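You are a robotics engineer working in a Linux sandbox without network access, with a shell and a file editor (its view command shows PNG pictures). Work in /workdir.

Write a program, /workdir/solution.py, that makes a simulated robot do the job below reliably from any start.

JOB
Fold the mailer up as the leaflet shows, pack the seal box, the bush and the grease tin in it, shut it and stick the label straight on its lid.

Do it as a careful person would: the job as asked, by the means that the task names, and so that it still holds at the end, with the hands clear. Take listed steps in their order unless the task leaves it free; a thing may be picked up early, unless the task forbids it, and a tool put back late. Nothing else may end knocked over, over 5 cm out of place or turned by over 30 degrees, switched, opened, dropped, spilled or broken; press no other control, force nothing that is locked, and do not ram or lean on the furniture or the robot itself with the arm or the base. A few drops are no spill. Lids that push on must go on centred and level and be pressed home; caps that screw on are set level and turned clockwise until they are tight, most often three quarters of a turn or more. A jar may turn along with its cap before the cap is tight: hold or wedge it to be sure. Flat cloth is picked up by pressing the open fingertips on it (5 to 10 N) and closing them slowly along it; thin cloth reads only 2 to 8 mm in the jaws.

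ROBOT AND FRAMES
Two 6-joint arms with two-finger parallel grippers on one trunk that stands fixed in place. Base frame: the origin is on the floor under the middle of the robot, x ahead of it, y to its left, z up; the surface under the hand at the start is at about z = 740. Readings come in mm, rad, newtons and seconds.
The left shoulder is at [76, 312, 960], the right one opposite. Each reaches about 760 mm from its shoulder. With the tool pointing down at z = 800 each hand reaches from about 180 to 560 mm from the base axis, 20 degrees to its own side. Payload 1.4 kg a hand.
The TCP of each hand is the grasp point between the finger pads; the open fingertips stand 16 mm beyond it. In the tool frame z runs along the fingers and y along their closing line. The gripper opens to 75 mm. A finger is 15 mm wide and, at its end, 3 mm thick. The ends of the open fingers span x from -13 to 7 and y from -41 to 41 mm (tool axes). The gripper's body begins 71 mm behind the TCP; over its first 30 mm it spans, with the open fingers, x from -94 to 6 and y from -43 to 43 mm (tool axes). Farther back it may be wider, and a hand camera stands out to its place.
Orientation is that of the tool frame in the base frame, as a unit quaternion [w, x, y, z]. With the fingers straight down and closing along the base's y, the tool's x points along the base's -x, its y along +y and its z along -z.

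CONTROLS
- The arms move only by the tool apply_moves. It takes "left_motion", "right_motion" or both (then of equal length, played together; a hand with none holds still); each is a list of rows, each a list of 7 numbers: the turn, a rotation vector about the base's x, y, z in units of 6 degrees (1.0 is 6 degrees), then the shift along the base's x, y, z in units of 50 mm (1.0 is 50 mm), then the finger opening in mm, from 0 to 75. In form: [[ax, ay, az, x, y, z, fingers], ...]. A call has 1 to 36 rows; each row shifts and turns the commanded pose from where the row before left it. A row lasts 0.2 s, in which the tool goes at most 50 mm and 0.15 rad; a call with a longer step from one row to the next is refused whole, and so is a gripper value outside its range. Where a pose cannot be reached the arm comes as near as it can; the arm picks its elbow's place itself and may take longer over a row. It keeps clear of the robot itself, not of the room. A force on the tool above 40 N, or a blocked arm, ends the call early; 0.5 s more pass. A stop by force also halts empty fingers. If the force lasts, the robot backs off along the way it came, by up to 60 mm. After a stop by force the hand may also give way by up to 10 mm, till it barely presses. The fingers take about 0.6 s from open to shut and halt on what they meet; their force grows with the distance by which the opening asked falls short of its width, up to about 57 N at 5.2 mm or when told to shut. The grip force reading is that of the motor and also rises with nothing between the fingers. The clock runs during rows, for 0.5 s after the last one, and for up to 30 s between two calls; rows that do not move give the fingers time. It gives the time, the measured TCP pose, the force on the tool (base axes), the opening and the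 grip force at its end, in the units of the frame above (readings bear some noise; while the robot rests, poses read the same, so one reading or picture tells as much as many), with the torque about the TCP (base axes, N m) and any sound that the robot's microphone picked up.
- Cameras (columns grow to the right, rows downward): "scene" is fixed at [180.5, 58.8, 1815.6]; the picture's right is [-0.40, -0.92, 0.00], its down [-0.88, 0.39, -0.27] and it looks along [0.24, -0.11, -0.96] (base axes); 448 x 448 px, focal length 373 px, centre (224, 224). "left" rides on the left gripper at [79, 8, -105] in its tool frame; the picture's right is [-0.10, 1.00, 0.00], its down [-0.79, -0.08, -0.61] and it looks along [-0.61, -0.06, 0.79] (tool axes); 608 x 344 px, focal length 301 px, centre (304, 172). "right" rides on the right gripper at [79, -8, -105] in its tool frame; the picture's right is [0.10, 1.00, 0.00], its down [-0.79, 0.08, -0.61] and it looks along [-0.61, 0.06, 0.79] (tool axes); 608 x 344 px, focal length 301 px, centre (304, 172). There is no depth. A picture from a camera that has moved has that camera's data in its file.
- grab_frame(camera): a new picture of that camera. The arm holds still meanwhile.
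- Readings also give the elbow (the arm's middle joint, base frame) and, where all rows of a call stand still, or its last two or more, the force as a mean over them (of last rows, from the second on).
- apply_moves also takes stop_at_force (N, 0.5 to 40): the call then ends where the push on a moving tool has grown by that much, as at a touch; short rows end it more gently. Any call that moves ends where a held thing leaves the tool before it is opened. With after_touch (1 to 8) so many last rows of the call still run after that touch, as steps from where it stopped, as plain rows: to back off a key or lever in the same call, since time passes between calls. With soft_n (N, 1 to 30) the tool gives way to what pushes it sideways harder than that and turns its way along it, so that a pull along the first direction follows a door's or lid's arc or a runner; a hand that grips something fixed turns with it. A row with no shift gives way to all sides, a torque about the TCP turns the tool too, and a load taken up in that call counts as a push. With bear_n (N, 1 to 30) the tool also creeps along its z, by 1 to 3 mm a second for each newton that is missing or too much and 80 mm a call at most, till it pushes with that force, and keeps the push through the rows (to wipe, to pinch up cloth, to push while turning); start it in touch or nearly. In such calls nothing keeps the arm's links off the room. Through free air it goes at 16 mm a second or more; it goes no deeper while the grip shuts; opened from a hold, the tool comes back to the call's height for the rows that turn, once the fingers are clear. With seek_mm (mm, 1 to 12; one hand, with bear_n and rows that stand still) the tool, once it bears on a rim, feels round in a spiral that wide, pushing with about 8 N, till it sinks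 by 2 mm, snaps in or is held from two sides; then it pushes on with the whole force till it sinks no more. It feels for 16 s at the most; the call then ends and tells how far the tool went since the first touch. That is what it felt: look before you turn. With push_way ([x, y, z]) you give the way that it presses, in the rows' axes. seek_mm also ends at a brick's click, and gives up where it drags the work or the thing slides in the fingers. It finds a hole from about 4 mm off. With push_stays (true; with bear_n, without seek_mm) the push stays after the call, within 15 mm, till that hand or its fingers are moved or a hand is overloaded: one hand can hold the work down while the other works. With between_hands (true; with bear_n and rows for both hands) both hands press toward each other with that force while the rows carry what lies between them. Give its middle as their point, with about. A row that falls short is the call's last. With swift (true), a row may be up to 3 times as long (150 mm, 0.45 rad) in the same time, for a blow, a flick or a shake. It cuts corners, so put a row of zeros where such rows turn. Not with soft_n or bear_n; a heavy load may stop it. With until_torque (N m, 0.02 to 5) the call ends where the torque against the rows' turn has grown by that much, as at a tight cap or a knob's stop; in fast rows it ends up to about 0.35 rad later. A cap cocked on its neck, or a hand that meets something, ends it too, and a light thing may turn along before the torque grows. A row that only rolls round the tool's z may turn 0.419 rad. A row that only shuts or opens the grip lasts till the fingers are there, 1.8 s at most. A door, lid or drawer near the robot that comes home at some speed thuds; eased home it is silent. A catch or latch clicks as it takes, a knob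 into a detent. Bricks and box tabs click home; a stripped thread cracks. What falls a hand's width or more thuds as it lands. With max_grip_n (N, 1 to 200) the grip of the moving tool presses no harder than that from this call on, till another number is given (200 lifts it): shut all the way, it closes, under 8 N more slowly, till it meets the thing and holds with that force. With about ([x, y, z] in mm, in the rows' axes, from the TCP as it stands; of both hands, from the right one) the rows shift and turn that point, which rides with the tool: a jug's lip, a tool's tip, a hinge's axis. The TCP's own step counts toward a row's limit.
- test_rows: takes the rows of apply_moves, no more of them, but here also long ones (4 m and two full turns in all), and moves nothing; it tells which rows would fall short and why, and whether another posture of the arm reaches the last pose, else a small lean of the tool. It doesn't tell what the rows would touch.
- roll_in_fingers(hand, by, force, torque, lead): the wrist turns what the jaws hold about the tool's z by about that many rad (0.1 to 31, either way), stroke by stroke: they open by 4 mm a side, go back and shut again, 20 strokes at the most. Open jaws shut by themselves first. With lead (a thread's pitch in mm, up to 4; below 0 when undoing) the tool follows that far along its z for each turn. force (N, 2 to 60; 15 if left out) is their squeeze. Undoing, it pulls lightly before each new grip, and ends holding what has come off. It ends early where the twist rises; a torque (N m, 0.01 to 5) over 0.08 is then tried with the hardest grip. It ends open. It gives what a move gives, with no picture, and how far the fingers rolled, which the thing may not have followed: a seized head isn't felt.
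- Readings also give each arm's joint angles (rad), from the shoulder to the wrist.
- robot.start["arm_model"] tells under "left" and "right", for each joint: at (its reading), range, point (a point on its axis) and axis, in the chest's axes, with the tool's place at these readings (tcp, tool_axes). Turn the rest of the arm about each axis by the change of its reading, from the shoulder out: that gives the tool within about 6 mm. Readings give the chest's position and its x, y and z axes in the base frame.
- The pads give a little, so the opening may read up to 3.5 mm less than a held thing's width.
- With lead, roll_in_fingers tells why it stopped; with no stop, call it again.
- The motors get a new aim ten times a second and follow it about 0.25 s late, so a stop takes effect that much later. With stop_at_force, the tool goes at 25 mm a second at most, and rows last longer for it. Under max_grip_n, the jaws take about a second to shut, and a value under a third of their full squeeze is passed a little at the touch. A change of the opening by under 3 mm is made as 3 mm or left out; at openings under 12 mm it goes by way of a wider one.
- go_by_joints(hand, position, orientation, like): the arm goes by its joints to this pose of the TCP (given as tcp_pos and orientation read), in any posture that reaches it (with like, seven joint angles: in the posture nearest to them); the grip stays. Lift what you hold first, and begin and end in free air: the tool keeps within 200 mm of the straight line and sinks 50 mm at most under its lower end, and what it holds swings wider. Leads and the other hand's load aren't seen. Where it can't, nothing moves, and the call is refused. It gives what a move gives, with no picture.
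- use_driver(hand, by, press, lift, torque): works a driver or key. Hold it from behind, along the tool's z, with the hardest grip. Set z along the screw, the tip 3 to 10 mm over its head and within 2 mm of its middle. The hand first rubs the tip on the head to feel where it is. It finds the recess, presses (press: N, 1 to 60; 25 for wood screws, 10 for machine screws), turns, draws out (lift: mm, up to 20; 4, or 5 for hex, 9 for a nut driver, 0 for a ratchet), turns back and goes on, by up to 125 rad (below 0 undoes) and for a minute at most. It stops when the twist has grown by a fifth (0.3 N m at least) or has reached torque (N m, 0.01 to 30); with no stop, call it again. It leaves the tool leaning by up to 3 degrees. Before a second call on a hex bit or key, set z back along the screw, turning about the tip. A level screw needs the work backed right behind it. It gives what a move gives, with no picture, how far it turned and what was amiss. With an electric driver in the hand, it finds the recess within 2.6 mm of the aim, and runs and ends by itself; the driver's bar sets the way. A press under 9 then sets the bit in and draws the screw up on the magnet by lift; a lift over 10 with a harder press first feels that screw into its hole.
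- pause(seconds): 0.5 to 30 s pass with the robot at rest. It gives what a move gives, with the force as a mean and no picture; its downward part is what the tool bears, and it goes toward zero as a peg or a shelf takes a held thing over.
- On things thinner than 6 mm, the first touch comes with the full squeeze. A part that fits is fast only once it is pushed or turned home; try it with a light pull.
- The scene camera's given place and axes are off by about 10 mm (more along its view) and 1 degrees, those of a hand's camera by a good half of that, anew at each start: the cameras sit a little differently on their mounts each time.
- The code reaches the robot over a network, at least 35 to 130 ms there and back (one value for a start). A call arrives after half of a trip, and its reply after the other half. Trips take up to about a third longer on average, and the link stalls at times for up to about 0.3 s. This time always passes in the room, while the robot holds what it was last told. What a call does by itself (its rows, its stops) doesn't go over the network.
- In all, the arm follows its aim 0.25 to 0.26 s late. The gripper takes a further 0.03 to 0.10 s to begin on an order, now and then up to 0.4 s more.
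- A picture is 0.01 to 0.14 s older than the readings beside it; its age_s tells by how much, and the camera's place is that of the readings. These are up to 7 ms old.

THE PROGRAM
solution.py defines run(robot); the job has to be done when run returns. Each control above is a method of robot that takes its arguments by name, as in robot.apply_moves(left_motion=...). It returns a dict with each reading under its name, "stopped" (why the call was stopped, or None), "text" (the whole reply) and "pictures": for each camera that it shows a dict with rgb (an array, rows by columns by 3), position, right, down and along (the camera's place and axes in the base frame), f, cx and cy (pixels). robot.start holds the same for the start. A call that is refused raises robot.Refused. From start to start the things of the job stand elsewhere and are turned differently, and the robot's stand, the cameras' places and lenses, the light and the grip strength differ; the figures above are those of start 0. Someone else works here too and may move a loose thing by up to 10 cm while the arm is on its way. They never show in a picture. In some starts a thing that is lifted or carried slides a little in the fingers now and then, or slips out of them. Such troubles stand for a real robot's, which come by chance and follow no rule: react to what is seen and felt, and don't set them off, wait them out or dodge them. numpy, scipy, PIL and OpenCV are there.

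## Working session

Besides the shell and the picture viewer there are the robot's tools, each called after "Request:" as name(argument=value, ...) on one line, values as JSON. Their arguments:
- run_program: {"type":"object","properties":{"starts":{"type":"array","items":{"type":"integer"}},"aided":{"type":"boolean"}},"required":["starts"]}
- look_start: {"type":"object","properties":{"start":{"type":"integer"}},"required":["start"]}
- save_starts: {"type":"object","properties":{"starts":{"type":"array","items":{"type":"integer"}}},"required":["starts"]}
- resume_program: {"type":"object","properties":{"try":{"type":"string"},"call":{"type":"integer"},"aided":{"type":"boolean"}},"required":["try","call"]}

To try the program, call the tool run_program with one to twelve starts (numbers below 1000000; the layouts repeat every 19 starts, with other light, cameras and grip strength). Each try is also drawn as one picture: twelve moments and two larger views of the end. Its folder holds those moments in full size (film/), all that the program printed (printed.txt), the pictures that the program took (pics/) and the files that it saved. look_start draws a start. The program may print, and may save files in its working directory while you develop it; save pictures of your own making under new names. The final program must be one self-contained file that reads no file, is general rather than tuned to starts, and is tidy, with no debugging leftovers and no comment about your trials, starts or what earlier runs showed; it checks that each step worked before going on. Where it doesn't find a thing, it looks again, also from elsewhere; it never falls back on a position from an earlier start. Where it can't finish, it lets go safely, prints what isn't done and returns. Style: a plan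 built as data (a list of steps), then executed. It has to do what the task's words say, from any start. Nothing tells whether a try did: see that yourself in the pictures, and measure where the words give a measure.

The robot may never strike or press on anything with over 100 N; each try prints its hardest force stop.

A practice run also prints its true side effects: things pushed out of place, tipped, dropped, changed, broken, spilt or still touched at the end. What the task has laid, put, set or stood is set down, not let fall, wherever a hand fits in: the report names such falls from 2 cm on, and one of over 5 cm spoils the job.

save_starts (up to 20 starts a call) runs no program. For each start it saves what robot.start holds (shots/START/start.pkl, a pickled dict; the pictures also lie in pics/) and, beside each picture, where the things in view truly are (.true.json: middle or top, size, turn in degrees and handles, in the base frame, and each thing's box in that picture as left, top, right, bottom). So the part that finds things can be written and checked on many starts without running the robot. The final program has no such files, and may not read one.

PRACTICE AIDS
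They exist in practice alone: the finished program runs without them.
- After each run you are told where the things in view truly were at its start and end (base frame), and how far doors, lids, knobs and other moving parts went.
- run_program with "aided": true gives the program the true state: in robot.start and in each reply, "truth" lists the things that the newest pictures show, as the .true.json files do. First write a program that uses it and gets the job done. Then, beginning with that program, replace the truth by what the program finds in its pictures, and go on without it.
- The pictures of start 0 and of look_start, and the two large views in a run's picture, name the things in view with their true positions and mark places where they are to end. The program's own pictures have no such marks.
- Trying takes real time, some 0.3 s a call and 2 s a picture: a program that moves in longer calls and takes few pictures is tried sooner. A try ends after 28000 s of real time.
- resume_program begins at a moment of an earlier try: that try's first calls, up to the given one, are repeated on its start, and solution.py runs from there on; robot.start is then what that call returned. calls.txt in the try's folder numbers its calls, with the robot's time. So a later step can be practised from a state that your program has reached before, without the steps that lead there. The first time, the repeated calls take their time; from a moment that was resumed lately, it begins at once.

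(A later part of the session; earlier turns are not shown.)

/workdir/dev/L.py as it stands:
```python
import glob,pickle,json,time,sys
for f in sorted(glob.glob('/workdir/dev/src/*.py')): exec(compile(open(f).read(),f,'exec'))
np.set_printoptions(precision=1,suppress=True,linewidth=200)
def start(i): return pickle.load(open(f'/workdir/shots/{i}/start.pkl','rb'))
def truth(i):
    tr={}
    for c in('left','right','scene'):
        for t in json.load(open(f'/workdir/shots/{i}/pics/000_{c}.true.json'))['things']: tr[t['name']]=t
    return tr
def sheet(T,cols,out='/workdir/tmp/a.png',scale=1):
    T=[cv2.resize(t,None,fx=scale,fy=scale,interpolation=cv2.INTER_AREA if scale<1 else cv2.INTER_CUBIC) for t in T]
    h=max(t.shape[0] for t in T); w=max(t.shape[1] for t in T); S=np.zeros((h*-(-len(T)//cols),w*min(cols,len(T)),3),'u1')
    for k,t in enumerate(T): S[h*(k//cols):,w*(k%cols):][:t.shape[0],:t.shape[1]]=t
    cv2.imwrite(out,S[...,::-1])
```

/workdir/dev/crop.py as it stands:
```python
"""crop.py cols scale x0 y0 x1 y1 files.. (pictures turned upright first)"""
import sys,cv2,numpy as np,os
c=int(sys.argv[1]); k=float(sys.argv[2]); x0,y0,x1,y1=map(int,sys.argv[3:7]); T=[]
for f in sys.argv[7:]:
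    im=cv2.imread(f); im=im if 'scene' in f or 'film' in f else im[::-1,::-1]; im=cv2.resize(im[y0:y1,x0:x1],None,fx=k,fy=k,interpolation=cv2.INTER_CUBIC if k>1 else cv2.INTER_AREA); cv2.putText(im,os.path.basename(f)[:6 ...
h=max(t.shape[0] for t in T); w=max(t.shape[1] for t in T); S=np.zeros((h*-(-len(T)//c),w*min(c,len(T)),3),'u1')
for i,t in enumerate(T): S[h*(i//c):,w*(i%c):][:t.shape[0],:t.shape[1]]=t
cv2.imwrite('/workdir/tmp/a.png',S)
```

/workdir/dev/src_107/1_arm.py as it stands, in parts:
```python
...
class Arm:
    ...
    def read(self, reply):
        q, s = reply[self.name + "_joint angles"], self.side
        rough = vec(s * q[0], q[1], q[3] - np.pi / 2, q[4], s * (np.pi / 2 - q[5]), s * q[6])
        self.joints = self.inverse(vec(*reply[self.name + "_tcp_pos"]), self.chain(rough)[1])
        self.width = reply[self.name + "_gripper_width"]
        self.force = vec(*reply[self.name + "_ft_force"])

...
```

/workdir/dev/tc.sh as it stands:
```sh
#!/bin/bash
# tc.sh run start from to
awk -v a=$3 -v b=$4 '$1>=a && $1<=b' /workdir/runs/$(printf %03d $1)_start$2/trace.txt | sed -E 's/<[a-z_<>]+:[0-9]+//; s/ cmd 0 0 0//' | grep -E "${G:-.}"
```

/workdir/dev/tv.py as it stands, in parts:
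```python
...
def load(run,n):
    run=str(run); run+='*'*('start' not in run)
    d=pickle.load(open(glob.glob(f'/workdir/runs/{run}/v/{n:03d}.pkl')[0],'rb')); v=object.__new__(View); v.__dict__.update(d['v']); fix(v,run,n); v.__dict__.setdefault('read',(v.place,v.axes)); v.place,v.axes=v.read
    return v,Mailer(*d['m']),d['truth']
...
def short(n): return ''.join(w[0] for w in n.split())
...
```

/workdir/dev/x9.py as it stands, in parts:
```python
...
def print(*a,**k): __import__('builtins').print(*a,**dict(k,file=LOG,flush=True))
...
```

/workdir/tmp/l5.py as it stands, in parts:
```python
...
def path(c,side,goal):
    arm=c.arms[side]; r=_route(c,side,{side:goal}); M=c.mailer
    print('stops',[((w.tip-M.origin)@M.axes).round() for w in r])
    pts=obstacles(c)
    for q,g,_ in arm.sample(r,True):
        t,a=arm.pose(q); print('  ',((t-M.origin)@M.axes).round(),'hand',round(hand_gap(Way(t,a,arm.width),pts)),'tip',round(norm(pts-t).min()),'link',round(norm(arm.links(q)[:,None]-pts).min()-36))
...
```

```bash
cd /workdir; cat > tmp/l4.py <<'E'
import sys,os; A=sys.argv[1:]; sys.argv=['x']
exec(open('/workdir/dev/tv.py').read())
run=A[0]
for f in sorted(glob.glob(f'/workdir/runs/{run}/v/*.pkl'),key=lambda f:int(os.path.basename(f)[:-4])):
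    n=int(os.path.basename(f)[:-4])
    if int(A[1])<=n<=int(A[2]):
        T=pickle.load(open(f,'rb'))['truth']; m=T.get('mailer'); print(n,m and (m['centre'],m['yaw']),' '.join(f"{short(k[7:])}={t['now']:.1f}" for k,t in T.items() if 'now' in t and 'ear' not in k))
E
python3 tmp/l4.py 107_start69 740 900; echo; python3 tmp/l4.py 107_start62 785 900; echo; python3 tmp/l4.py 107_start77 690 900 | tail -12
```

```text
744 ([456.0, 16.0, 741.0], -79.0) lwt=81.7 rwt=80.3 llw=93.6 low=89.6 liw=97.5 rlw=93.2 row=89.6 riw=98.9 l=89.8 tf=89.8
745 ([456.0, 16.0, 741.0], -79.0) lwt=81.7 rwt=80.3 llw=93.6 low=89.6 liw=97.5 rlw=93.2 row=89.6 riw=98.9 l=89.8 tf=89.8
747 ([456.0, 16.0, 741.0], -79.0) lwt=81.7 rwt=80.3 llw=93.6 low=89.6 liw=97.5 row=89.6 rlw=93.2 riw=98.9 l=89.8
748 ([456.0, 16.0, 741.0], -79.0) lwt=81.7 rwt=80.3 llw=93.6 low=89.6 liw=97.5 row=89.6 rlw=93.2 riw=98.9 l=89.8
749 None lwt=81.7 rwt=80.3 llw=93.6 low=89.6 liw=97.5 row=89.6 rlw=93.2 riw=98.9 l=89.8 tf=89.8 bw=91.1 fw=89.3
753 None rwt=80.3 row=89.6 riw=98.9 rlw=93.2 l=89.8 tf=89.8 fw=89.3 bw=91.1 lwt=81.7 low=89.6 llw=93.6
761 None rwt=80.3 lwt=81.7 rlw=93.2 llw=93.6 row=89.6 riw=98.9 low=89.6 liw=97.5 l=87.4 tf=92.0 fw=89.3 bw=90.6
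762 ([456.0, 16.0, 741.0], -79.0) rwt=80.3 lwt=81.7 rlw=93.2 llw=93.6 row=89.6 riw=98.9 low=89.6 liw=97.5 l=87.4 tf=92.0 fw=89.3 bw=90.6
764 ([456.0, 16.0, 741.0], -79.0) lwt=81.7 rwt=80.3 llw=93.6 rlw=93.2 low=89.6 row=89.6 liw=97.5 riw=98.9 l=87.4 tf=92.0 fw=89.3 bw=90.6
765 None lwt=81.7 rwt=80.3 llw=93.6 rlw=93.2 low=89.6 row=89.6 liw=97.5 riw=98.9 l=87.4 tf=92.0 fw=89.3 bw=90.6
766 None lwt=81.7 rwt=80.3 llw=93.6 rlw=93.2 low=89.6 row=89.6 liw=97.5 riw=98.9 l=87.4 tf=92.0 fw=89.3 bw=90.6
769 None lwt=81.7 l=87.4 llw=93.6 liw=97.5 low=89.6 tf=92.0 bw=90.6 fw=89.3 rwt=80.3 rlw=93.2 riw=98.9 row=89.6
773 None rwt=80.3 row=89.6 rlw=93.2 riw=98.9 l=87.4 tf=92.0 fw=89.3 bw=90.6 lwt=81.7 low=89.6 liw=97.5 llw=93.6
782 None l=88.4 tf=91.1 fw=89.4 rwt=80.3 rlw=93.2 lwt=81.7 riw=98.9 llw=93.6 row=89.6 liw=97.5 bw=90.7 low=89.6
790 None rwt=80.3 lwt=81.7 rlw=93.2 row=89.6 riw=98.9 llw=93.6 low=89.6 liw=97.5 l=89.8 tf=89.8 fw=89.3 bw=91.1
791 None rwt=80.3 lwt=81.7 rlw=93.2 row=89.6 riw=98.9 llw=93.6 low=89.6 liw=97.5 l=89.8 tf=89.8 fw=89.3 bw=91.1
793 None rwt=80.3 lwt=81.7 rlw=93.2 row=89.6 riw=98.9 low=89.6 llw=93.6 liw=97.5 l=89.8 tf=89.8 fw=89.3 bw=91.1
794 None rwt=80.3 lwt=81.7 rlw=93.2 row=89.6 riw=98.9 low=89.6 llw=93.6 liw=97.5 l=89.8 tf=89.8 fw=89.3 bw=91.1
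795 None rwt=80.3 lwt=81.7 rlw=93.2 row=89.6 riw=98.9 low=89.6 llw=93.6 liw=97.5 l=89.8 tf=89.8 fw=89.3 bw=91.1
798 None lwt=81.7 llw=93.6 l=89.8 liw=97.5 low=89.6 tf=89.8 fw=89.3 bw=91.1 rwt=80.3 rlw=93.2 riw=98.9 row=89.6
808 None rwt=80.3 lwt=81.7 rlw=93.2 row=89.6 llw=93.6 riw=98.9 low=89.6 liw=97.5 l=88.1 tf=91.3 fw=89.4 bw=90.5
809 ([477.0, 9.0, 741.0], -81.0) rwt=80.3 lwt=81.7 rlw=93.2 row=89.6 llw=93.6 riw=98.9 low=89.6 liw=97.5 l=88.1 tf=91.3 fw=89.4 bw=90.5
811 ([477.0, 9.0, 741.0], -81.0) lwt=81.7 rwt=80.3 llw=93.6 rlw=93.2 low=89.6 row=89.6 liw=97.5 riw=98.9 l=88.1 tf=91.3 fw=89.4 bw=90.5
812 None lwt=81.7 rwt=80.3 llw=93.6 rlw=93.2 low=89.6 row=89.6 liw=97.5 riw=98.9 l=88.1 tf=91.3 fw=89.4 bw=90.5
813 None lwt=81.7 rwt=80.3 llw=93.6 rlw=93.2 low=89.6 row=89.6 liw=97.5 riw=98.9 l=88.1 tf=91.3 fw=89.4 bw=90.5
816 None lwt=81.7 llw=93.6 l=88.1 liw=97.5 low=89.6 tf=91.3 bw=90.5 fw=89.4 rwt=80.3 rlw=93.2 riw=98.9 row=89.6

789 ([431.0, 45.0, 741.0], -77.0) lwt=89.3 rwt=85.6 llw=89.0 low=89.5 liw=90.0 rlw=89.0 row=89.5 l=91.2 fw=89.2 tf=88.3 bw=91.3
790 ([431.0, 45.0, 741.0], -77.0) lwt=89.3 rwt=85.6 llw=89.0 low=89.5 liw=90.0 rlw=89.0 row=89.5 riw=93.6 l=91.2 fw=89.2 tf=88.3 bw=91.3
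792 ([431.0, 45.0, 741.0], -77.0) lwt=89.3 rwt=85.6 llw=89.0 low=89.5 liw=90.0 row=89.5 rlw=89.0 riw=93.6 l=91.2 bw=91.3 tf=88.3 fw=89.2
793 ([431.0, 45.0, 741.0], -77.0) lwt=89.3 rwt=85.6 llw=89.0 low=89.5 liw=90.0 row=89.5 rlw=89.0 riw=93.6 l=91.2 bw=91.3 tf=88.3 fw=89.2
794 None lwt=89.3 rwt=85.6 llw=89.0 low=89.5 liw=90.0 row=89.5 rlw=89.0 riw=93.6 l=91.2 bw=91.3 fw=89.2
798 None lwt=89.3 low=89.5 llw=89.0 l=91.2 fw=89.2 rwt=85.6 bw=91.3 riw=93.6
807 None l=91.2 rwt=85.6 fw=89.2 row=89.5 bw=91.3 lwt=89.3 llw=89.0 low=89.5
815 None rwt=85.6 lwt=89.3 rlw=89.0 llw=89.0 row=89.5 low=89.5 liw=90.0 l=91.3 fw=89.2 bw=91.2
816 None rwt=85.6 lwt=89.3 rlw=89.0 llw=89.0 row=89.5 low=89.5 riw=93.6 liw=90.0 l=91.3 fw=89.2 tf=88.3 bw=91.2
818 None rwt=85.6 lwt=89.3 row=89.5 rlw=89.0 low=89.5 llw=89.0 riw=93.6 liw=90.0 l=91.3 tf=88.3 fw=89.2 bw=91.2
819 None rwt=85.6 lwt=89.3 row=89.5 rlw=89.0 low=89.5 llw=89.0 riw=93.6 liw=90.0 l=91.3 tf=88.3 fw=89.2 bw=91.2
820 None rwt=85.6 lwt=89.3 row=89.5 rlw=89.0 low=89.5 llw=89.0 riw=93.6 liw=90.0 l=91.3 tf=88.3 fw=89.2 bw=91.2
823 None lwt=89.3 l=91.3 llw=89.0 liw=90.0 low=89.5 tf=88.3 fw=89.2 bw=91.2 rwt=85.6 rlw=89.0 riw=93.6 row=89.5
833 None rwt=85.6 lwt=89.3 llw=89.0 rlw=89.0 row=89.5 low=89.5 riw=93.6 liw=90.0 l=89.1 tf=90.5 fw=89.4 bw=91.0
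834 None rwt=85.6 lwt=89.3 llw=89.0 rlw=89.0 row=89.5 low=89.5 riw=93.6 liw=90.0 l=89.1 tf=90.5 fw=89.4 bw=91.0
836 None rwt=85.6 lwt=89.3 rlw=89.0 llw=89.0 row=89.5 low=89.5 riw=93.6 l=89.1 tf=90.5 fw=89.4 bw=91.0
837 None rwt=85.6 lwt=89.3 rlw=89.0 llw=89.0 row=89.5 low=89.5 riw=93.6 l=89.1 tf=90.5 fw=89.4 bw=91.0
838 None rwt=85.6 lwt=89.3 rlw=89.0 llw=89.0 row=89.5 low=89.5 riw=93.6 l=89.1 tf=90.5 fw=89.4 bw=91.0
841 None lwt=89.3 l=89.1 llw=89.0 low=89.5 tf=90.5 bw=91.0 fw=89.4 rwt=85.6 rlw=89.0 riw=93.6 row=89.5

699 None lwt=82.1 rwt=82.1 llw=92.7 low=89.6 liw=97.1 rlw=93.5 row=89.6 riw=97.1 l=91.3 fw=89.2 bw=91.2
700 None lwt=82.1 rwt=82.1 llw=92.7 low=89.6 liw=97.1 rlw=93.5 row=89.6 riw=97.1 l=91.3 fw=89.2 bw=91.2
702 None lwt=82.1 rwt=82.1 low=89.6 llw=92.7 liw=97.1 row=89.6 rlw=93.5 riw=97.1 l=91.3 fw=89.2 bw=91.2
703 None lwt=82.1 rwt=82.1 low=89.6 llw=92.7 liw=97.1 row=89.6 rlw=93.5 riw=97.1 l=91.3 fw=89.2 bw=91.2
704 None lwt=82.1 rwt=82.1 low=89.6 llw=92.7 liw=97.1 row=89.6 rlw=93.5 riw=97.1 l=91.3 fw=89.2 bw=91.2
707 None lwt=82.1 l=91.3 llw=92.7 liw=97.1 low=89.6 tf=88.3 bw=91.2 fw=89.2 rwt=82.1 rlw=93.5 riw=97.1 row=89.6
717 None lwt=82.1 rwt=82.1 llw=92.7 rlw=93.5 low=89.6 row=89.6 liw=97.1 riw=97.1 l=91.5 fw=89.4 tf=88.1 bw=91.0
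718 None lwt=82.1 rwt=82.1 llw=92.7 rlw=93.5 low=89.6 row=89.6 liw=97.1 riw=97.1 l=91.5 fw=89.4 bw=91.0
720 None lwt=82.1 rwt=82.1 low=89.6 llw=92.7 row=89.6 liw=97.1 rlw=93.5 riw=97.1 l=91.5 fw=89.4 bw=91.0
721 None lwt=82.1 rwt=82.1 low=89.6 llw=92.7 row=89.6 liw=97.1 rlw=93.5 riw=97.1 l=91.5 fw=89.4 bw=91.0
722 None lwt=82.1 rwt=82.1 low=89.6 llw=92.7 row=89.6 liw=97.1 rlw=93.5 riw=97.1 l=91.5 fw=89.4 bw=91.0
725 None lwt=82.1 l=91.5 llw=92.7 liw=97.1 low=89.6 tf=88.1 fw=89.4 bw=91.0 rwt=82.1 rlw=93.5 riw=97.1 row=89.6
```

```bash
cd /workdir; dev/tc.sh 107 69 739 743;  dev/tc.sh 107 69 799 807; dev/tc.sh 107 62 824 832; dev/tc.sh 107 77 708 716; python3 dev/crop.py 3 1 100 0 520 344 runs/107_start69/v/798_left.png runs/107_start69/v/816_left.png runs/107_start69/v/809_left.png runs/107_start62/v/823_left.png runs/107_start62/v/841_left.png runs/107_start62/v/834_left.png; sed -n 1,60p dev/src/4_fold.py
```

```text
740 shut_lid:12 L at -36 -50 71 err -5 -11 -10 cmd 0 -1 -3 F 0 1 -2 w 63 g 0
741 shut_lid:13 L at -33 -48 57 err -2 -5 -5 cmd 0 0 -12 F 0 0 -13 w 63 g 1
742 let_go:1 L at -27 -42 125 err 4 1 2 F -1 -2 0 w 63 g 0
743 travel:11 R at 150 -86 215 err 0 -1 0 F 0 0 0 w 75 g 0
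743 travel:11 L at -149 -85 215 err 1 0 0 F 0 -1 0 w 74 g 0
799 travel:11 R at 148 -91 214 err -1 -2 -1 F 0 3 1 w 75 g 0
799 travel:11 L at -150 -88 215 err 1 1 0 F 0 0 0 w 75 g 0
800 travel:11 R at 359 -235 192 err 0 0 2 F -1 -1 0 w 0 g 43
801 travel:11 L at 20 1 112 err 0 1 0 F 0 0 1 w 22 g 0
802 smooth_label:6 L at 45 0 67 err 0 0 5 F -1 -4 -2 w 22 g 0
803 smooth_label:6 L at 42 -2 75 err -3 -2 -1 F 2 1 0 w 22 g 0
804 smooth_label:6 L at 45 2 68 err 0 2 6 F 0 -1 -1 w 68 g 0
805 smooth_label:6 L at 42 -1 74 err -3 -1 -2 F -2 -3 1 w 68 g 0
806 let_go:1 L at 43 -1 136 err -2 -1 0 F -2 -3 1 w 68 g 0
807 travel:11 R at 150 -91 213 err 0 -2 -2 F -2 3 1 w 75 g 0
807 travel:11 L at -153 -92 217 err -2 -3 2 F 0 -2 0 w 75 g 0
824 travel:11 R at 149 -83 215 err -1 2 0 F 0 -3 0 w 75 g 0
824 travel:11 L at -150 -83 215 err 0 2 0 F -1 0 0 w 75 g 0
825 travel:11 R at 382 -228 190 err 1 -1 0 F -1 -1 0 w 0 g 44
826 travel:11 L at 18 0 113 err -2 0 1 F 1 1 -1 w 22 g 0
827 smooth_label:6 L at 46 1 64 err 1 1 2 F -1 -1 -1 w 22 g 0
828 smooth_label:6 L at 44 -1 74 err -1 -1 -2 F -1 -2 0 w 22 g 0
829 smooth_label:6 L at 46 1 64 err 1 1 2 F 1 1 -2 w 68 g 0
830 smooth_label:6 L at 44 -1 72 err -1 -1 -4 F -1 -2 1 w 68 g 0
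831 let_go:1 L at 45 0 135 err 0 0 -1 F 1 0 1 w 68 g 0
832 travel:11 R at 150 -86 214 err 0 -1 -1 F 0 2 1 w 75 g 0
832 travel:11 L at -148 -87 213 err 2 -2 -2 F -1 -1 1 w 74 g 0
708 travel:11 R at 151 -83 214 err 1 2 -1 F -1 1 1 w 75 g 0
708 travel:11 L at -149 -84 215 err 1 1 0 F 1 -1 0 w 75 g 0
709 travel:11 R at 391 -239 190 err -2 -1 0 F -1 -1 -1 w 0 g 43
710 travel:11 L at 21 1 111 err 1 1 -1 F 0 1 1 w 22 g 0
711 smooth_label:6 L at 46 -1 65 err 1 -1 3 F 0 0 -1 w 22 g 0
712 smooth_label:6 L at 43 -2 74 err -2 -2 -2 F -1 0 1 w 22 g 0
713 smooth_label:6 L at 46 -2 65 err 1 -2 3 F -1 -1 -2 w 68 g 0
714 smooth_label:6 L at 44 -4 74 err -1 -4 -2 F -2 -2 1 w 68 g 0
715 let_go:1 L at 46 -2 135 err 1 -2 -1 F 0 0 1 w 68 g 0
716 travel:11 R at 150 -86 214 err 0 -1 -1 F 0 2 0 w 75 g 0
716 travel:11 L at -150 -87 216 err 0 -2 1 F -1 0 -1 w 74 g 0
# ---------------------------------------------------------------- moves on the card

def landing(way, height=45):
    """Waypoints that come down on `way` from above and then exert its force."""
    return [raised(way, height), raised(way, 10), raised(way, 0, 6), way._replace(pace=6)]


def hold(cell, side, u, v, head=0, lean=30, grip=60, force=15):
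    """Holds the card down on the table with two fingertips."""
    point = (u, v, CARD + 7 * abs(sind(lean)))
    cell.move({side: landing(cell.side(side).way(point, attitude(head, lean), grip, force=-UP * force), 60)})


def let_go(cell, *sides, height=60):
    cell.move({side: [raised(cell.arms[side].goal, 0), raised(cell.arms[side].goal, height)] for side in sides})


# Where an edge of the blank is pinched, the hand's heading there, and which finger is the outer one.
FRONT_EDGE, BACK_EDGE = ((50, -112.5), 3, 1), ((96, 110.3), -6, -1)


def bend_up(cell, side, edge, head, finger, tilt):
    """One finger pins the card behind a crease while the other, pressed on its edge, lifts that."""
    head += finger * (0, 3, -3)[len(cell.failures) % 3]
    arm, frame, axes = cell.arms[side], cell.side(side), attitude(head, 3, 2.5 * finger)
    out, pinch = axes[:, 1] * finger, abs(edge[1]) - 61
    middle = vec(*edge, 2.4) + out * (3.5 - 37.5)
    cell.move({side: [raised(frame.way(middle, axes, 75), 60), raised(frame.way(middle, axes, 75), 24, 20)]}, still=1)
    frame = cell.aim(side)
    press = frame.way(middle, axes, 75, force=-25 * UP)
    press = press._replace(load=np.r_[press.load[:3], np.cross(frame.turn @ -out * 0.018, press.load[:3])])
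    cell.move({side: landing(press)[1:]}, still=1, grip_force=15)
    cell.move({side: [press._replace(grip=pinch)]})
    pin = middle + UP - out * 35
    ways = [frame.way(pin, attitude(head, 3, -angle * finger), arm.width, -finger, -25 * UP, 9 if angle else 0.8)
            for angle in np.linspace(0, tilt, 5)]
    cell.move({side: [way._replace(grip=pinch) for way in ways]}, still=5)
    loose = ways[-1]._replace(grip=75, load=0.55 * ways[-1].load)
    clear = frame.way(pin + 14 * UP, attitude(head, 3, -0.8 * tilt * finger), 75, -finger, pace=15)
    cell.move({side: [loose] * 2 + [raised(loose, 0, 9), clear, raised(clear, 60)]}, grip_force=200)


def radial(angle):
    """The way out along the back wall at this angle, and the way in which it folds further."""
    return vec(0, cosd(angle), sind(angle)), vec(0, -sind(angle), cosd(angle))


def lift_back_wall(cell, side, peak=108):
    """Raises the back wall and lid by a finger's pad, slid under a wing like a spatula."""
    frame, start = cell.side(side), cell.mailer.folds["back wall"]

    def spatula(angle, depth=28, drop=0, push=0):
        axes = rx(np.interp(angle, (45, 108), (0, 45))) @ attitude(-90, 12, -58)
        out, on = radial(angle)
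        point = vec(129, 54, 1.5) + 112 * out - drop * on + depth * axes[:, 2]
        return frame.way(point, axes, 75, -1, on * push, 12)

    hold(cell, -side, 64, -22, lean=35, grip=40, force=18)
    entry = spatula(start, -25, 12)
    cell.move({side: [raised(entry, 50), entry, spatula(start, 25, 8)]})
```

View /workdir/tmp/a.png

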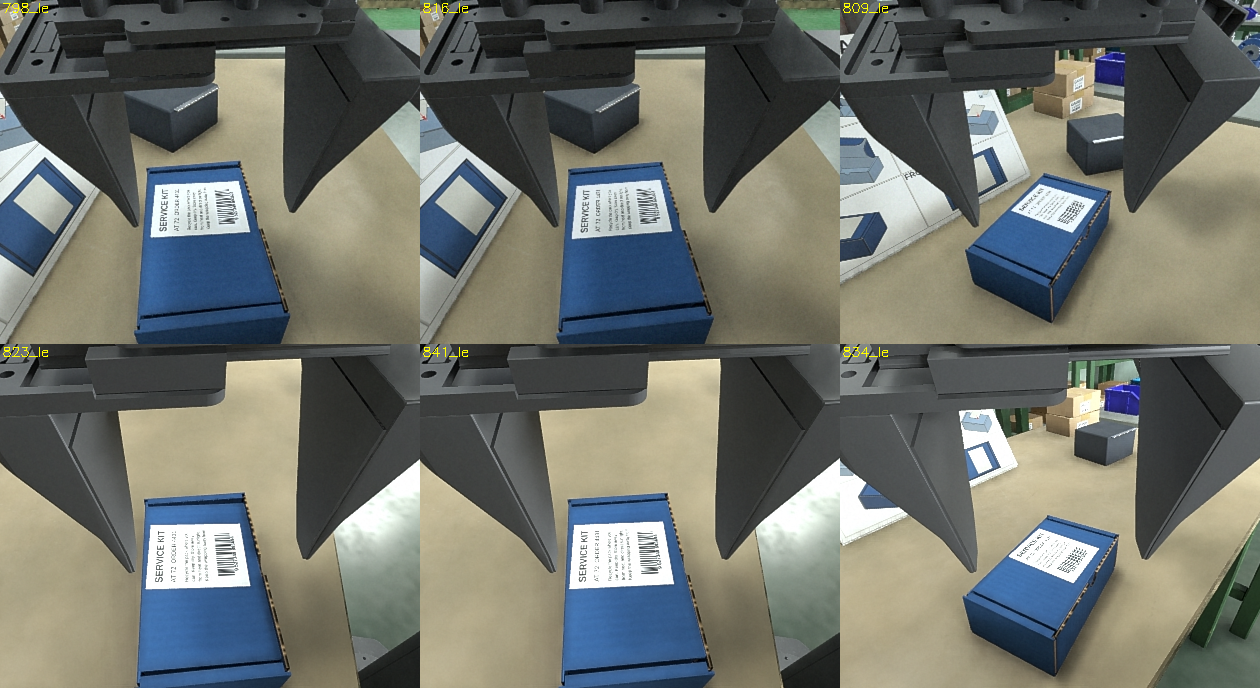

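```bash
cd /workdir; cat dev/src/8_place.py; dev/tc.sh 107 69 752 757; dev/tc.sh 107 69 774 779;  dev/tc.sh 107 65 243 252
```

```text
# ---------------------------------------------------------------- making room

USUAL_PLACE, SLIDE_COST = vec(430, -20, -92), 25
PLACES = block(np.arange(294, 511, 12), np.arange(-130, 201, 15), np.arange(-114, -65, 6))


class Rehearsal(Cell):
    """A stand-in for the cell that notes the hands' poses instead of moving them."""

    def __init__(self, cell, mailer):
        vars(self).update(vars(cell), arms=deepcopy(cell.arms), mailer=mailer, parts={}, clicked=False, poses={RIGHT: [], LEFT: []})
        self.home()
        self.poses = {RIGHT: [], LEFT: []}

    def move(self, paths, by_joints=False, free=False, still=0, grip_force=None):
        for side, ways in paths.items():
            arm = self.arms[side]
            self.poses[side] += ways
            arm.goal, arm.width = ways[-1], 66
            arm.joints = arm.aim = arm.joints_for(arm.goal.tip, arm.goal.axes)

    def travel(self, goals, still=0):
        self.move({side: [way] for side, way in goals.items()})

    def aim(self, side, creases=()):
        return self.side(side)

    def watch(self, folds, ranges=None):
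        return self.mailer.changed(folds={name: angle + 2.5 for name, angle in folds.items()})

    def grips(self, side, name):
        return True


def placed(places, points):
    """Points given in the mailer's frame, for each of these places of it."""
    turns = Rotation.from_rotvec(np.outer(places[:, 2], UP), degrees=True).as_matrix()
    return points @ turns.transpose(0, 2, 1) + (places * (1, 1, 0) + TABLE * UP)[:, None], turns


def thinned(points, axis):
    """Of the points in each 8 mm column along this axis, the one that is least along it."""
    points = points[np.argsort(points[:, axis])]
    columns = np.round(np.delete(points, axis, 1) / 8) @ (1, 1000)
    return points[np.unique(columns, return_index=True)[1]]


class Needs:
    """What a step asks of the mailer's place: the hands' poses, and the space that they and the card take."""

    def __init__(self, cell, action, arguments, mailer):
        stand_in = Rehearsal(cell, mailer)
        action(stand_in, *arguments)
        self.arguments, self.poses = arguments, {}
        for side, ways in ((side, ways) for side, ways in stand_in.poses.items() if ways):
            arm, axes = cell.arms[side], np.array([way.axes for way in ways])
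            tcps = np.array([way.tip for way in ways]) - axes @ TIP
            joints = np.array([arm.joints_for(way.tip, way.axes) for way in ways])
            wound = joints + [arm.wind_up(angles, way.load) for angles, way in zip(joints, ways)]
            self.poses[side] = ((tcps - mailer.origin) @ mailer.axes, mailer.axes.T @ axes,
                                np.array([joints, wound]) - arm.inverse(tcps, axes))
        hands = np.concatenate([hand_points(way) for ways in stand_in.poses.values() for way in ways])
        told = np.concatenate([hand_points(cell.arms[side].told(way))
                               for side, ways in stand_in.poses.items() for way in ways] + [hands])
        hands, told, card = ((points - mailer.origin) @ mailer.axes for points in (hands, told, mailer.surface(7)))
        low = thinned(np.r_[hands, card], 2)
        self.space = np.r_[low[norm(low[:, :2] / (150, 100)) > 1], thinned(told[(told[:, 2] > 36) & (told[:, 1] < -90)], 1)]
        self.feet = thinned(np.r_[hands[hands[:, 2] < 5], block((-91, 91), (-75, 54), (0,))], 2)
        self.everywhere = self.rooms(cell, PLACES)

    def rooms(self, cell, places):
        """For each place, how many mm or hundredths of a rad the step has to spare there."""
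        rooms = cell.table.behind_edge(placed(places, self.feet)[0]).min(1)
        for side, (tcps, axes, offsets) in self.poses.items():
            tcps, turns = placed(places, tcps)
            joints = cell.arms[side].inverse(tcps, turns[:, None] @ axes)[:, None] + offsets
            rooms = np.minimum(rooms, 100 * joint_margin(joints).min((1, 2)))
        near = rooms > -8
        if near.any():
            rooms[near] = np.minimum(rooms[near], cell.table.gap(placed(places[near], self.space)[0]) - 4)
        return rooms


def rehearse(cell, plan):
    """Works out what each step needs, and the room that it has at each place on the table."""
    mailer = Mailer(USUAL_PLACE)
    for step in plan:
        cell.needs[step.title] = [Needs(cell, step.sketch or step.action, arguments, mailer) for arguments in step.ways]
        mailer = mailer.changed(folds=step.creases)


def schedule(cell, steps, slides):
    """For each of these steps, the mailer's place and the way to do it, with much room and few slides in all.

    The more `slides` have just been made, the less another is worth; so is a way that has failed near that place.
    """
    here = cell.mailer.place
    places, low = np.r_[[here], PLACES], (cell.mailer.surface(14) - cell.mailer.origin) @ cell.mailer.axes
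    rooms = [np.array([np.r_[needs.rooms(cell, places[:1]), needs.everywhere - 2] for needs in cell.needs[step.title]])
             for step in steps]
    for arguments, place in cell.failures:
        room, near = rooms[0][steps[0].ways.index(arguments)], norm((places - place) * (1, 1, 4)) < 35
        room[near] = room[near].clip(max=25) - 7
    totals = [np.zeros(len(places))]
    for room in rooms[::-1]:
        room = room.max(0)
        totals.insert(0, (26 - room).clip(0) ** 2 / 12 + 30 * (6 - room).clip(0) - 0.02 * room
                      + np.minimum(totals[0], totals[0].min() + SLIDE_COST))
    totals[0][1:] += SLIDE_COST * 2 ** slides + 0.05 * norm((PLACES - here) * (1, 1, 4))
    for _ in range(60):
        best = np.argmin(totals[0])
        gaps = cell.table.gap(placed(np.linspace(here, places[best], 8), low)[0])
        if gaps.min() >= min(gaps[0] - 3, 8):
            break
        totals[0][best] += 1000
    chosen = []
    for step, room, total in zip(steps, rooms, totals):
        if total[best] > total.min() + SLIDE_COST:
            best = np.argmin(total + 0.05 * norm((places - places[best]) * (1, 1, 4)))
        chosen.append((places[best], cell.needs[step.title][np.argmax(room[:, best].clip(max=25))]))
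    return chosen


def slide_by_wall(cell, shift):
    """Carries the mailer along the table by a finished side wall, as far as an arm reaches. Returns how far."""
    def grasp(side, lean, share):
        return anchor_grasp(Side(cell.mailer.changed(shift * share), side), lean)._replace(grip=0)

    def merit(side, lean, share):
        room = cell.room(side, *(cell.side(side).shifted(grasp(side, lean, k), 0, -20 * up, 55 * up)
                                 for k in (0, share) for up in (0, 0.5, 1)))
        return min(room, 12) + 0.03 * room + 5 * share + 0.1 * lean

    side, lean, share = max(product(cell.mailer.walled, (50, 36, 22), (0.3, 0.6, 1)), key=lambda choice: merit(*choice))
    if merit(side, lean, share) < 10:
        return slide_by_pressing(cell, shift)
    end = grasp(side, lean, share)
    cell.park(-side)
    anchor(cell, side, 0, lean)
    cell.move({side: [end]}, still=1)
    cell.move({side: [end._replace(grip=38)] * 3 + [withdrawn(raised(end, 40), 25, 38)]}, grip_force=200)
    return shift * share


def slide_by_pressing(cell, shift):
    """Drags the mailer along the table under the fingertips of both hands, as far as they reach. Returns how far."""
    mailer = cell.mailer
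    card = mailer.surface(10)
    if mailer.folds["lid"] > 70:
        spots, card = [(72, 0, LID_HEIGHT)], card[:0]
    else:
        spots = [(u, v, CARD) for u, v in ((140, 20), (140, -15), (50, 10), (20, 10))]
        if mailer.folds["back wall"] < 4:
            spots.append((70, 165, CARD))
        card = card[card[:, 2] > TABLE + 8]

    def presser(side, share, spot, head, lean):
        return Side(mailer.changed(shift * share), side).way(spot + UP * 7 * sind(lean), attitude(head, lean), 40,
                                                             force=-8 * UP, pace=12)

    def options(side, share):
        for pose in product(spots, (0, -30, 30, -60), (5, 24, 42)):
            start, end = presser(side, 0, *pose), presser(side, share, *pose)
            room = min(cell.room(side, start, end, raised(start, 60), raised(end, 60)), 2 * hand_gap(start, card),
                       8 + 0.5 * cell.arms[side].link_gap(start, card))
            yield min(room, 11) + 0.1 * min(room, 25) + 0.02 * pose[0][0], share, pose

    def merit(pair):
        right, left = (presser(side, 0, *option[2]) for side, option in zip(NAME, pair))
        return pair[0][0] + pair[1][0] + 6 * pair[0][1] + min(hand_gap(right, hand_points(left)), 30)

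    pair = max((pair for share in (0.4, 1) for pair in product(*(sorted(options(side, share))[-8:] for side in NAME))), key=merit)
    paths = {side: [presser(side, share * k, *pose) for k in (0, 0.3, 0.6, 0.85, 1, 1)] for side, (_, share, pose) in zip(NAME, pair)}
    drags = {side: 3 * unit(path[-1].tip - path[0].tip) for side, path in paths.items()}
    cell.home()
    cell.travel({side: raised(path[0], 60) for side, path in paths.items()})
    cell.move({side: landing(path[0]) for side, path in paths.items()})
    for k in range(1, 6):
        cell.move({side: [path[k]._replace(load=path[k].load + np.r_[drags[side], 0, 0, 0])] for side, path in paths.items()})
        for side, arm in cell.arms.items():
            drag = drags[side] + 0.2 * arm.shortfall() * (1, 1, 0)
            drags[side] = unit(drag) * min(norm(drag), 9)
    cell.move({side: path[-1:] for side, path in paths.items()})
    let_go(cell, RIGHT, LEFT)
    return shift * pair[0][1]


def slide(cell, place):
    by_wall = cell.mailer.walled and cell.mailer.folds["lid"] < 70
    cell.look(shift=(slide_by_wall if by_wall else slide_by_pressing)(cell, place - cell.mailer.place))


def make_room(cell, steps):
    """Clears the parts away and slides the mailer till the first of these steps can be done. Returns its arguments."""
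    slides = 0
    for _ in range(12):
        chosen = schedule(cell, steps, slides)
        place, needs = chosen[0]
        card = (cell.mailer.surface(14) - cell.mailer.origin) @ cell.mailer.axes
        swept = np.concatenate([*placed(np.linspace(cell.mailer.place, place, 6), card)[0]]
                               + [placed(spot[None], later.space)[0][0] for spot, later in chosen])
        cell.keep_clear = thinned(swept[swept[:, 2] < TABLE + 28], 2)
        in_the_way = [name for name, spot in cell.parts.items()
                      if distance_to(part_rim(name, spot), cell.keep_clear).min() < 16]
        if in_the_way and steps[0].action is not pack:
            move_aside(cell, in_the_way[0])
        elif (place != cell.mailer.place).any():
            slide(cell, place)
            slides += 1
        else:
            cell.home()
            return needs.arguments
    raise Trouble("the mailer does not go where there is room for the step")
752 travel:11 R at 256 -14 160 err -1 1 0 F -1 1 0 w 75 g 0
754 travel:11 R at 220 -22 124 err -1 0 0 F -1 0 0 w 26 g 0
755 take_label:7 R at 220 -23 92 err 1 0 12 F 0 -1 0 w 26 g 0
756 back_off:14 R at 219 -23 92 err 0 0 1 F -1 0 0 w 44 g 0
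757 back_off:14 R at 225 6 160 err -1 -1 -2 F 0 2 1 w 44 g 0
774 travel:11 R at 220 -22 123 err -2 0 -2 F -3 2 -1 w 26 g 0
775 take_label:7 R at 217 -19 90 err -2 3 11 F -4 2 -1 w 26 g 0
776 take_label:8 R at 236 -12 73 err -5 2 -2 F 1 -1 -1 w 26 g 0
777 take_label:9 R at 239 -13 79 err -3 1 4 F 0 0 -1 w 0 g 23
778 take_label:11 R at 254 -15 127 err 3 -5 -8 F 0 0 0 w 0 g 23
779 travel:11 R at 25 -27 131 err 2 -4 -10 F 1 -1 1 w 0 g 24
244 travel:11 R at 226 -85 214 err 0 0 -1 F 0 1 0 w 75 g 0
244 travel:11 L at -75 -85 215 err 0 0 0 F 1 -1 -1 w 75 g 0
245 hold:3 L at -31 -4 3 err -1 -4 -4 cmd 0 0 -20 F 3 1 -25 w 44 g 0
246 crease_ear:15 R at 123 81 19 err 0 1 2 F 0 -3 0 w 0 g 36
246 crease_ear:15 l at -31 -4 3 err -1 -4 -4 cmd 0 0 -20 F 2 0 -24 w 44 g 0
247 sweep:5 R at 123 51 24 err -1 0 -1 cmd 0 -1 0 F 1 -3 2 w 0 g 37
247 sweep:5 l at -31 -4 3 err -1 -4 -4 cmd 0 0 -20 F 1 1 -22 w 44 g 0
248 sweep:5 R at 119 39 27 err 0 2 1 cmd -1 -1 0 F 2 -4 2 w 0 g 37
248 sweep:5 l at -31 -4 3 err -1 -4 -4 cmd 0 0 -20 F 0 1 -23 w 44 g 0
249 sweep:5 R at 108 29 30 err -1 1 2 cmd -1 -1 0 F 0 -2 0 w 0 g 36
249 sweep:5 l at -31 -4 3 err -1 -4 -4 cmd 0 0 -20 F 1 1 -23 w 44 g 0
250 sweep:5 R at 94 23 32 err -2 2 3 cmd -1 0 0 F 0 -1 1 w 0 g 37
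250 sweep:5 l at -31 -4 3 err -1 -4 -4 cmd 0 0 -20 F 2 0 -22 w 44 g 0
251 sweep:5 R at 79 24 31 err 0 0 1 cmd -1 0 0 F -2 1 -1 w 0 g 37
251 sweep:5 l at -31 -4 3 err -1 -4 -4 cmd 0 0 -20 F 0 0 -23 w 44 g 0
252 sweep:5 R at 68 34 33 err 1 1 1 cmd -1 1 0 F -3 3 -1 w 0 g 37
252 sweep:5 l at -31 -4 3 err -1 -4 -4 cmd 0 0 -20 F 1 1 -22 w 44 g 0
```

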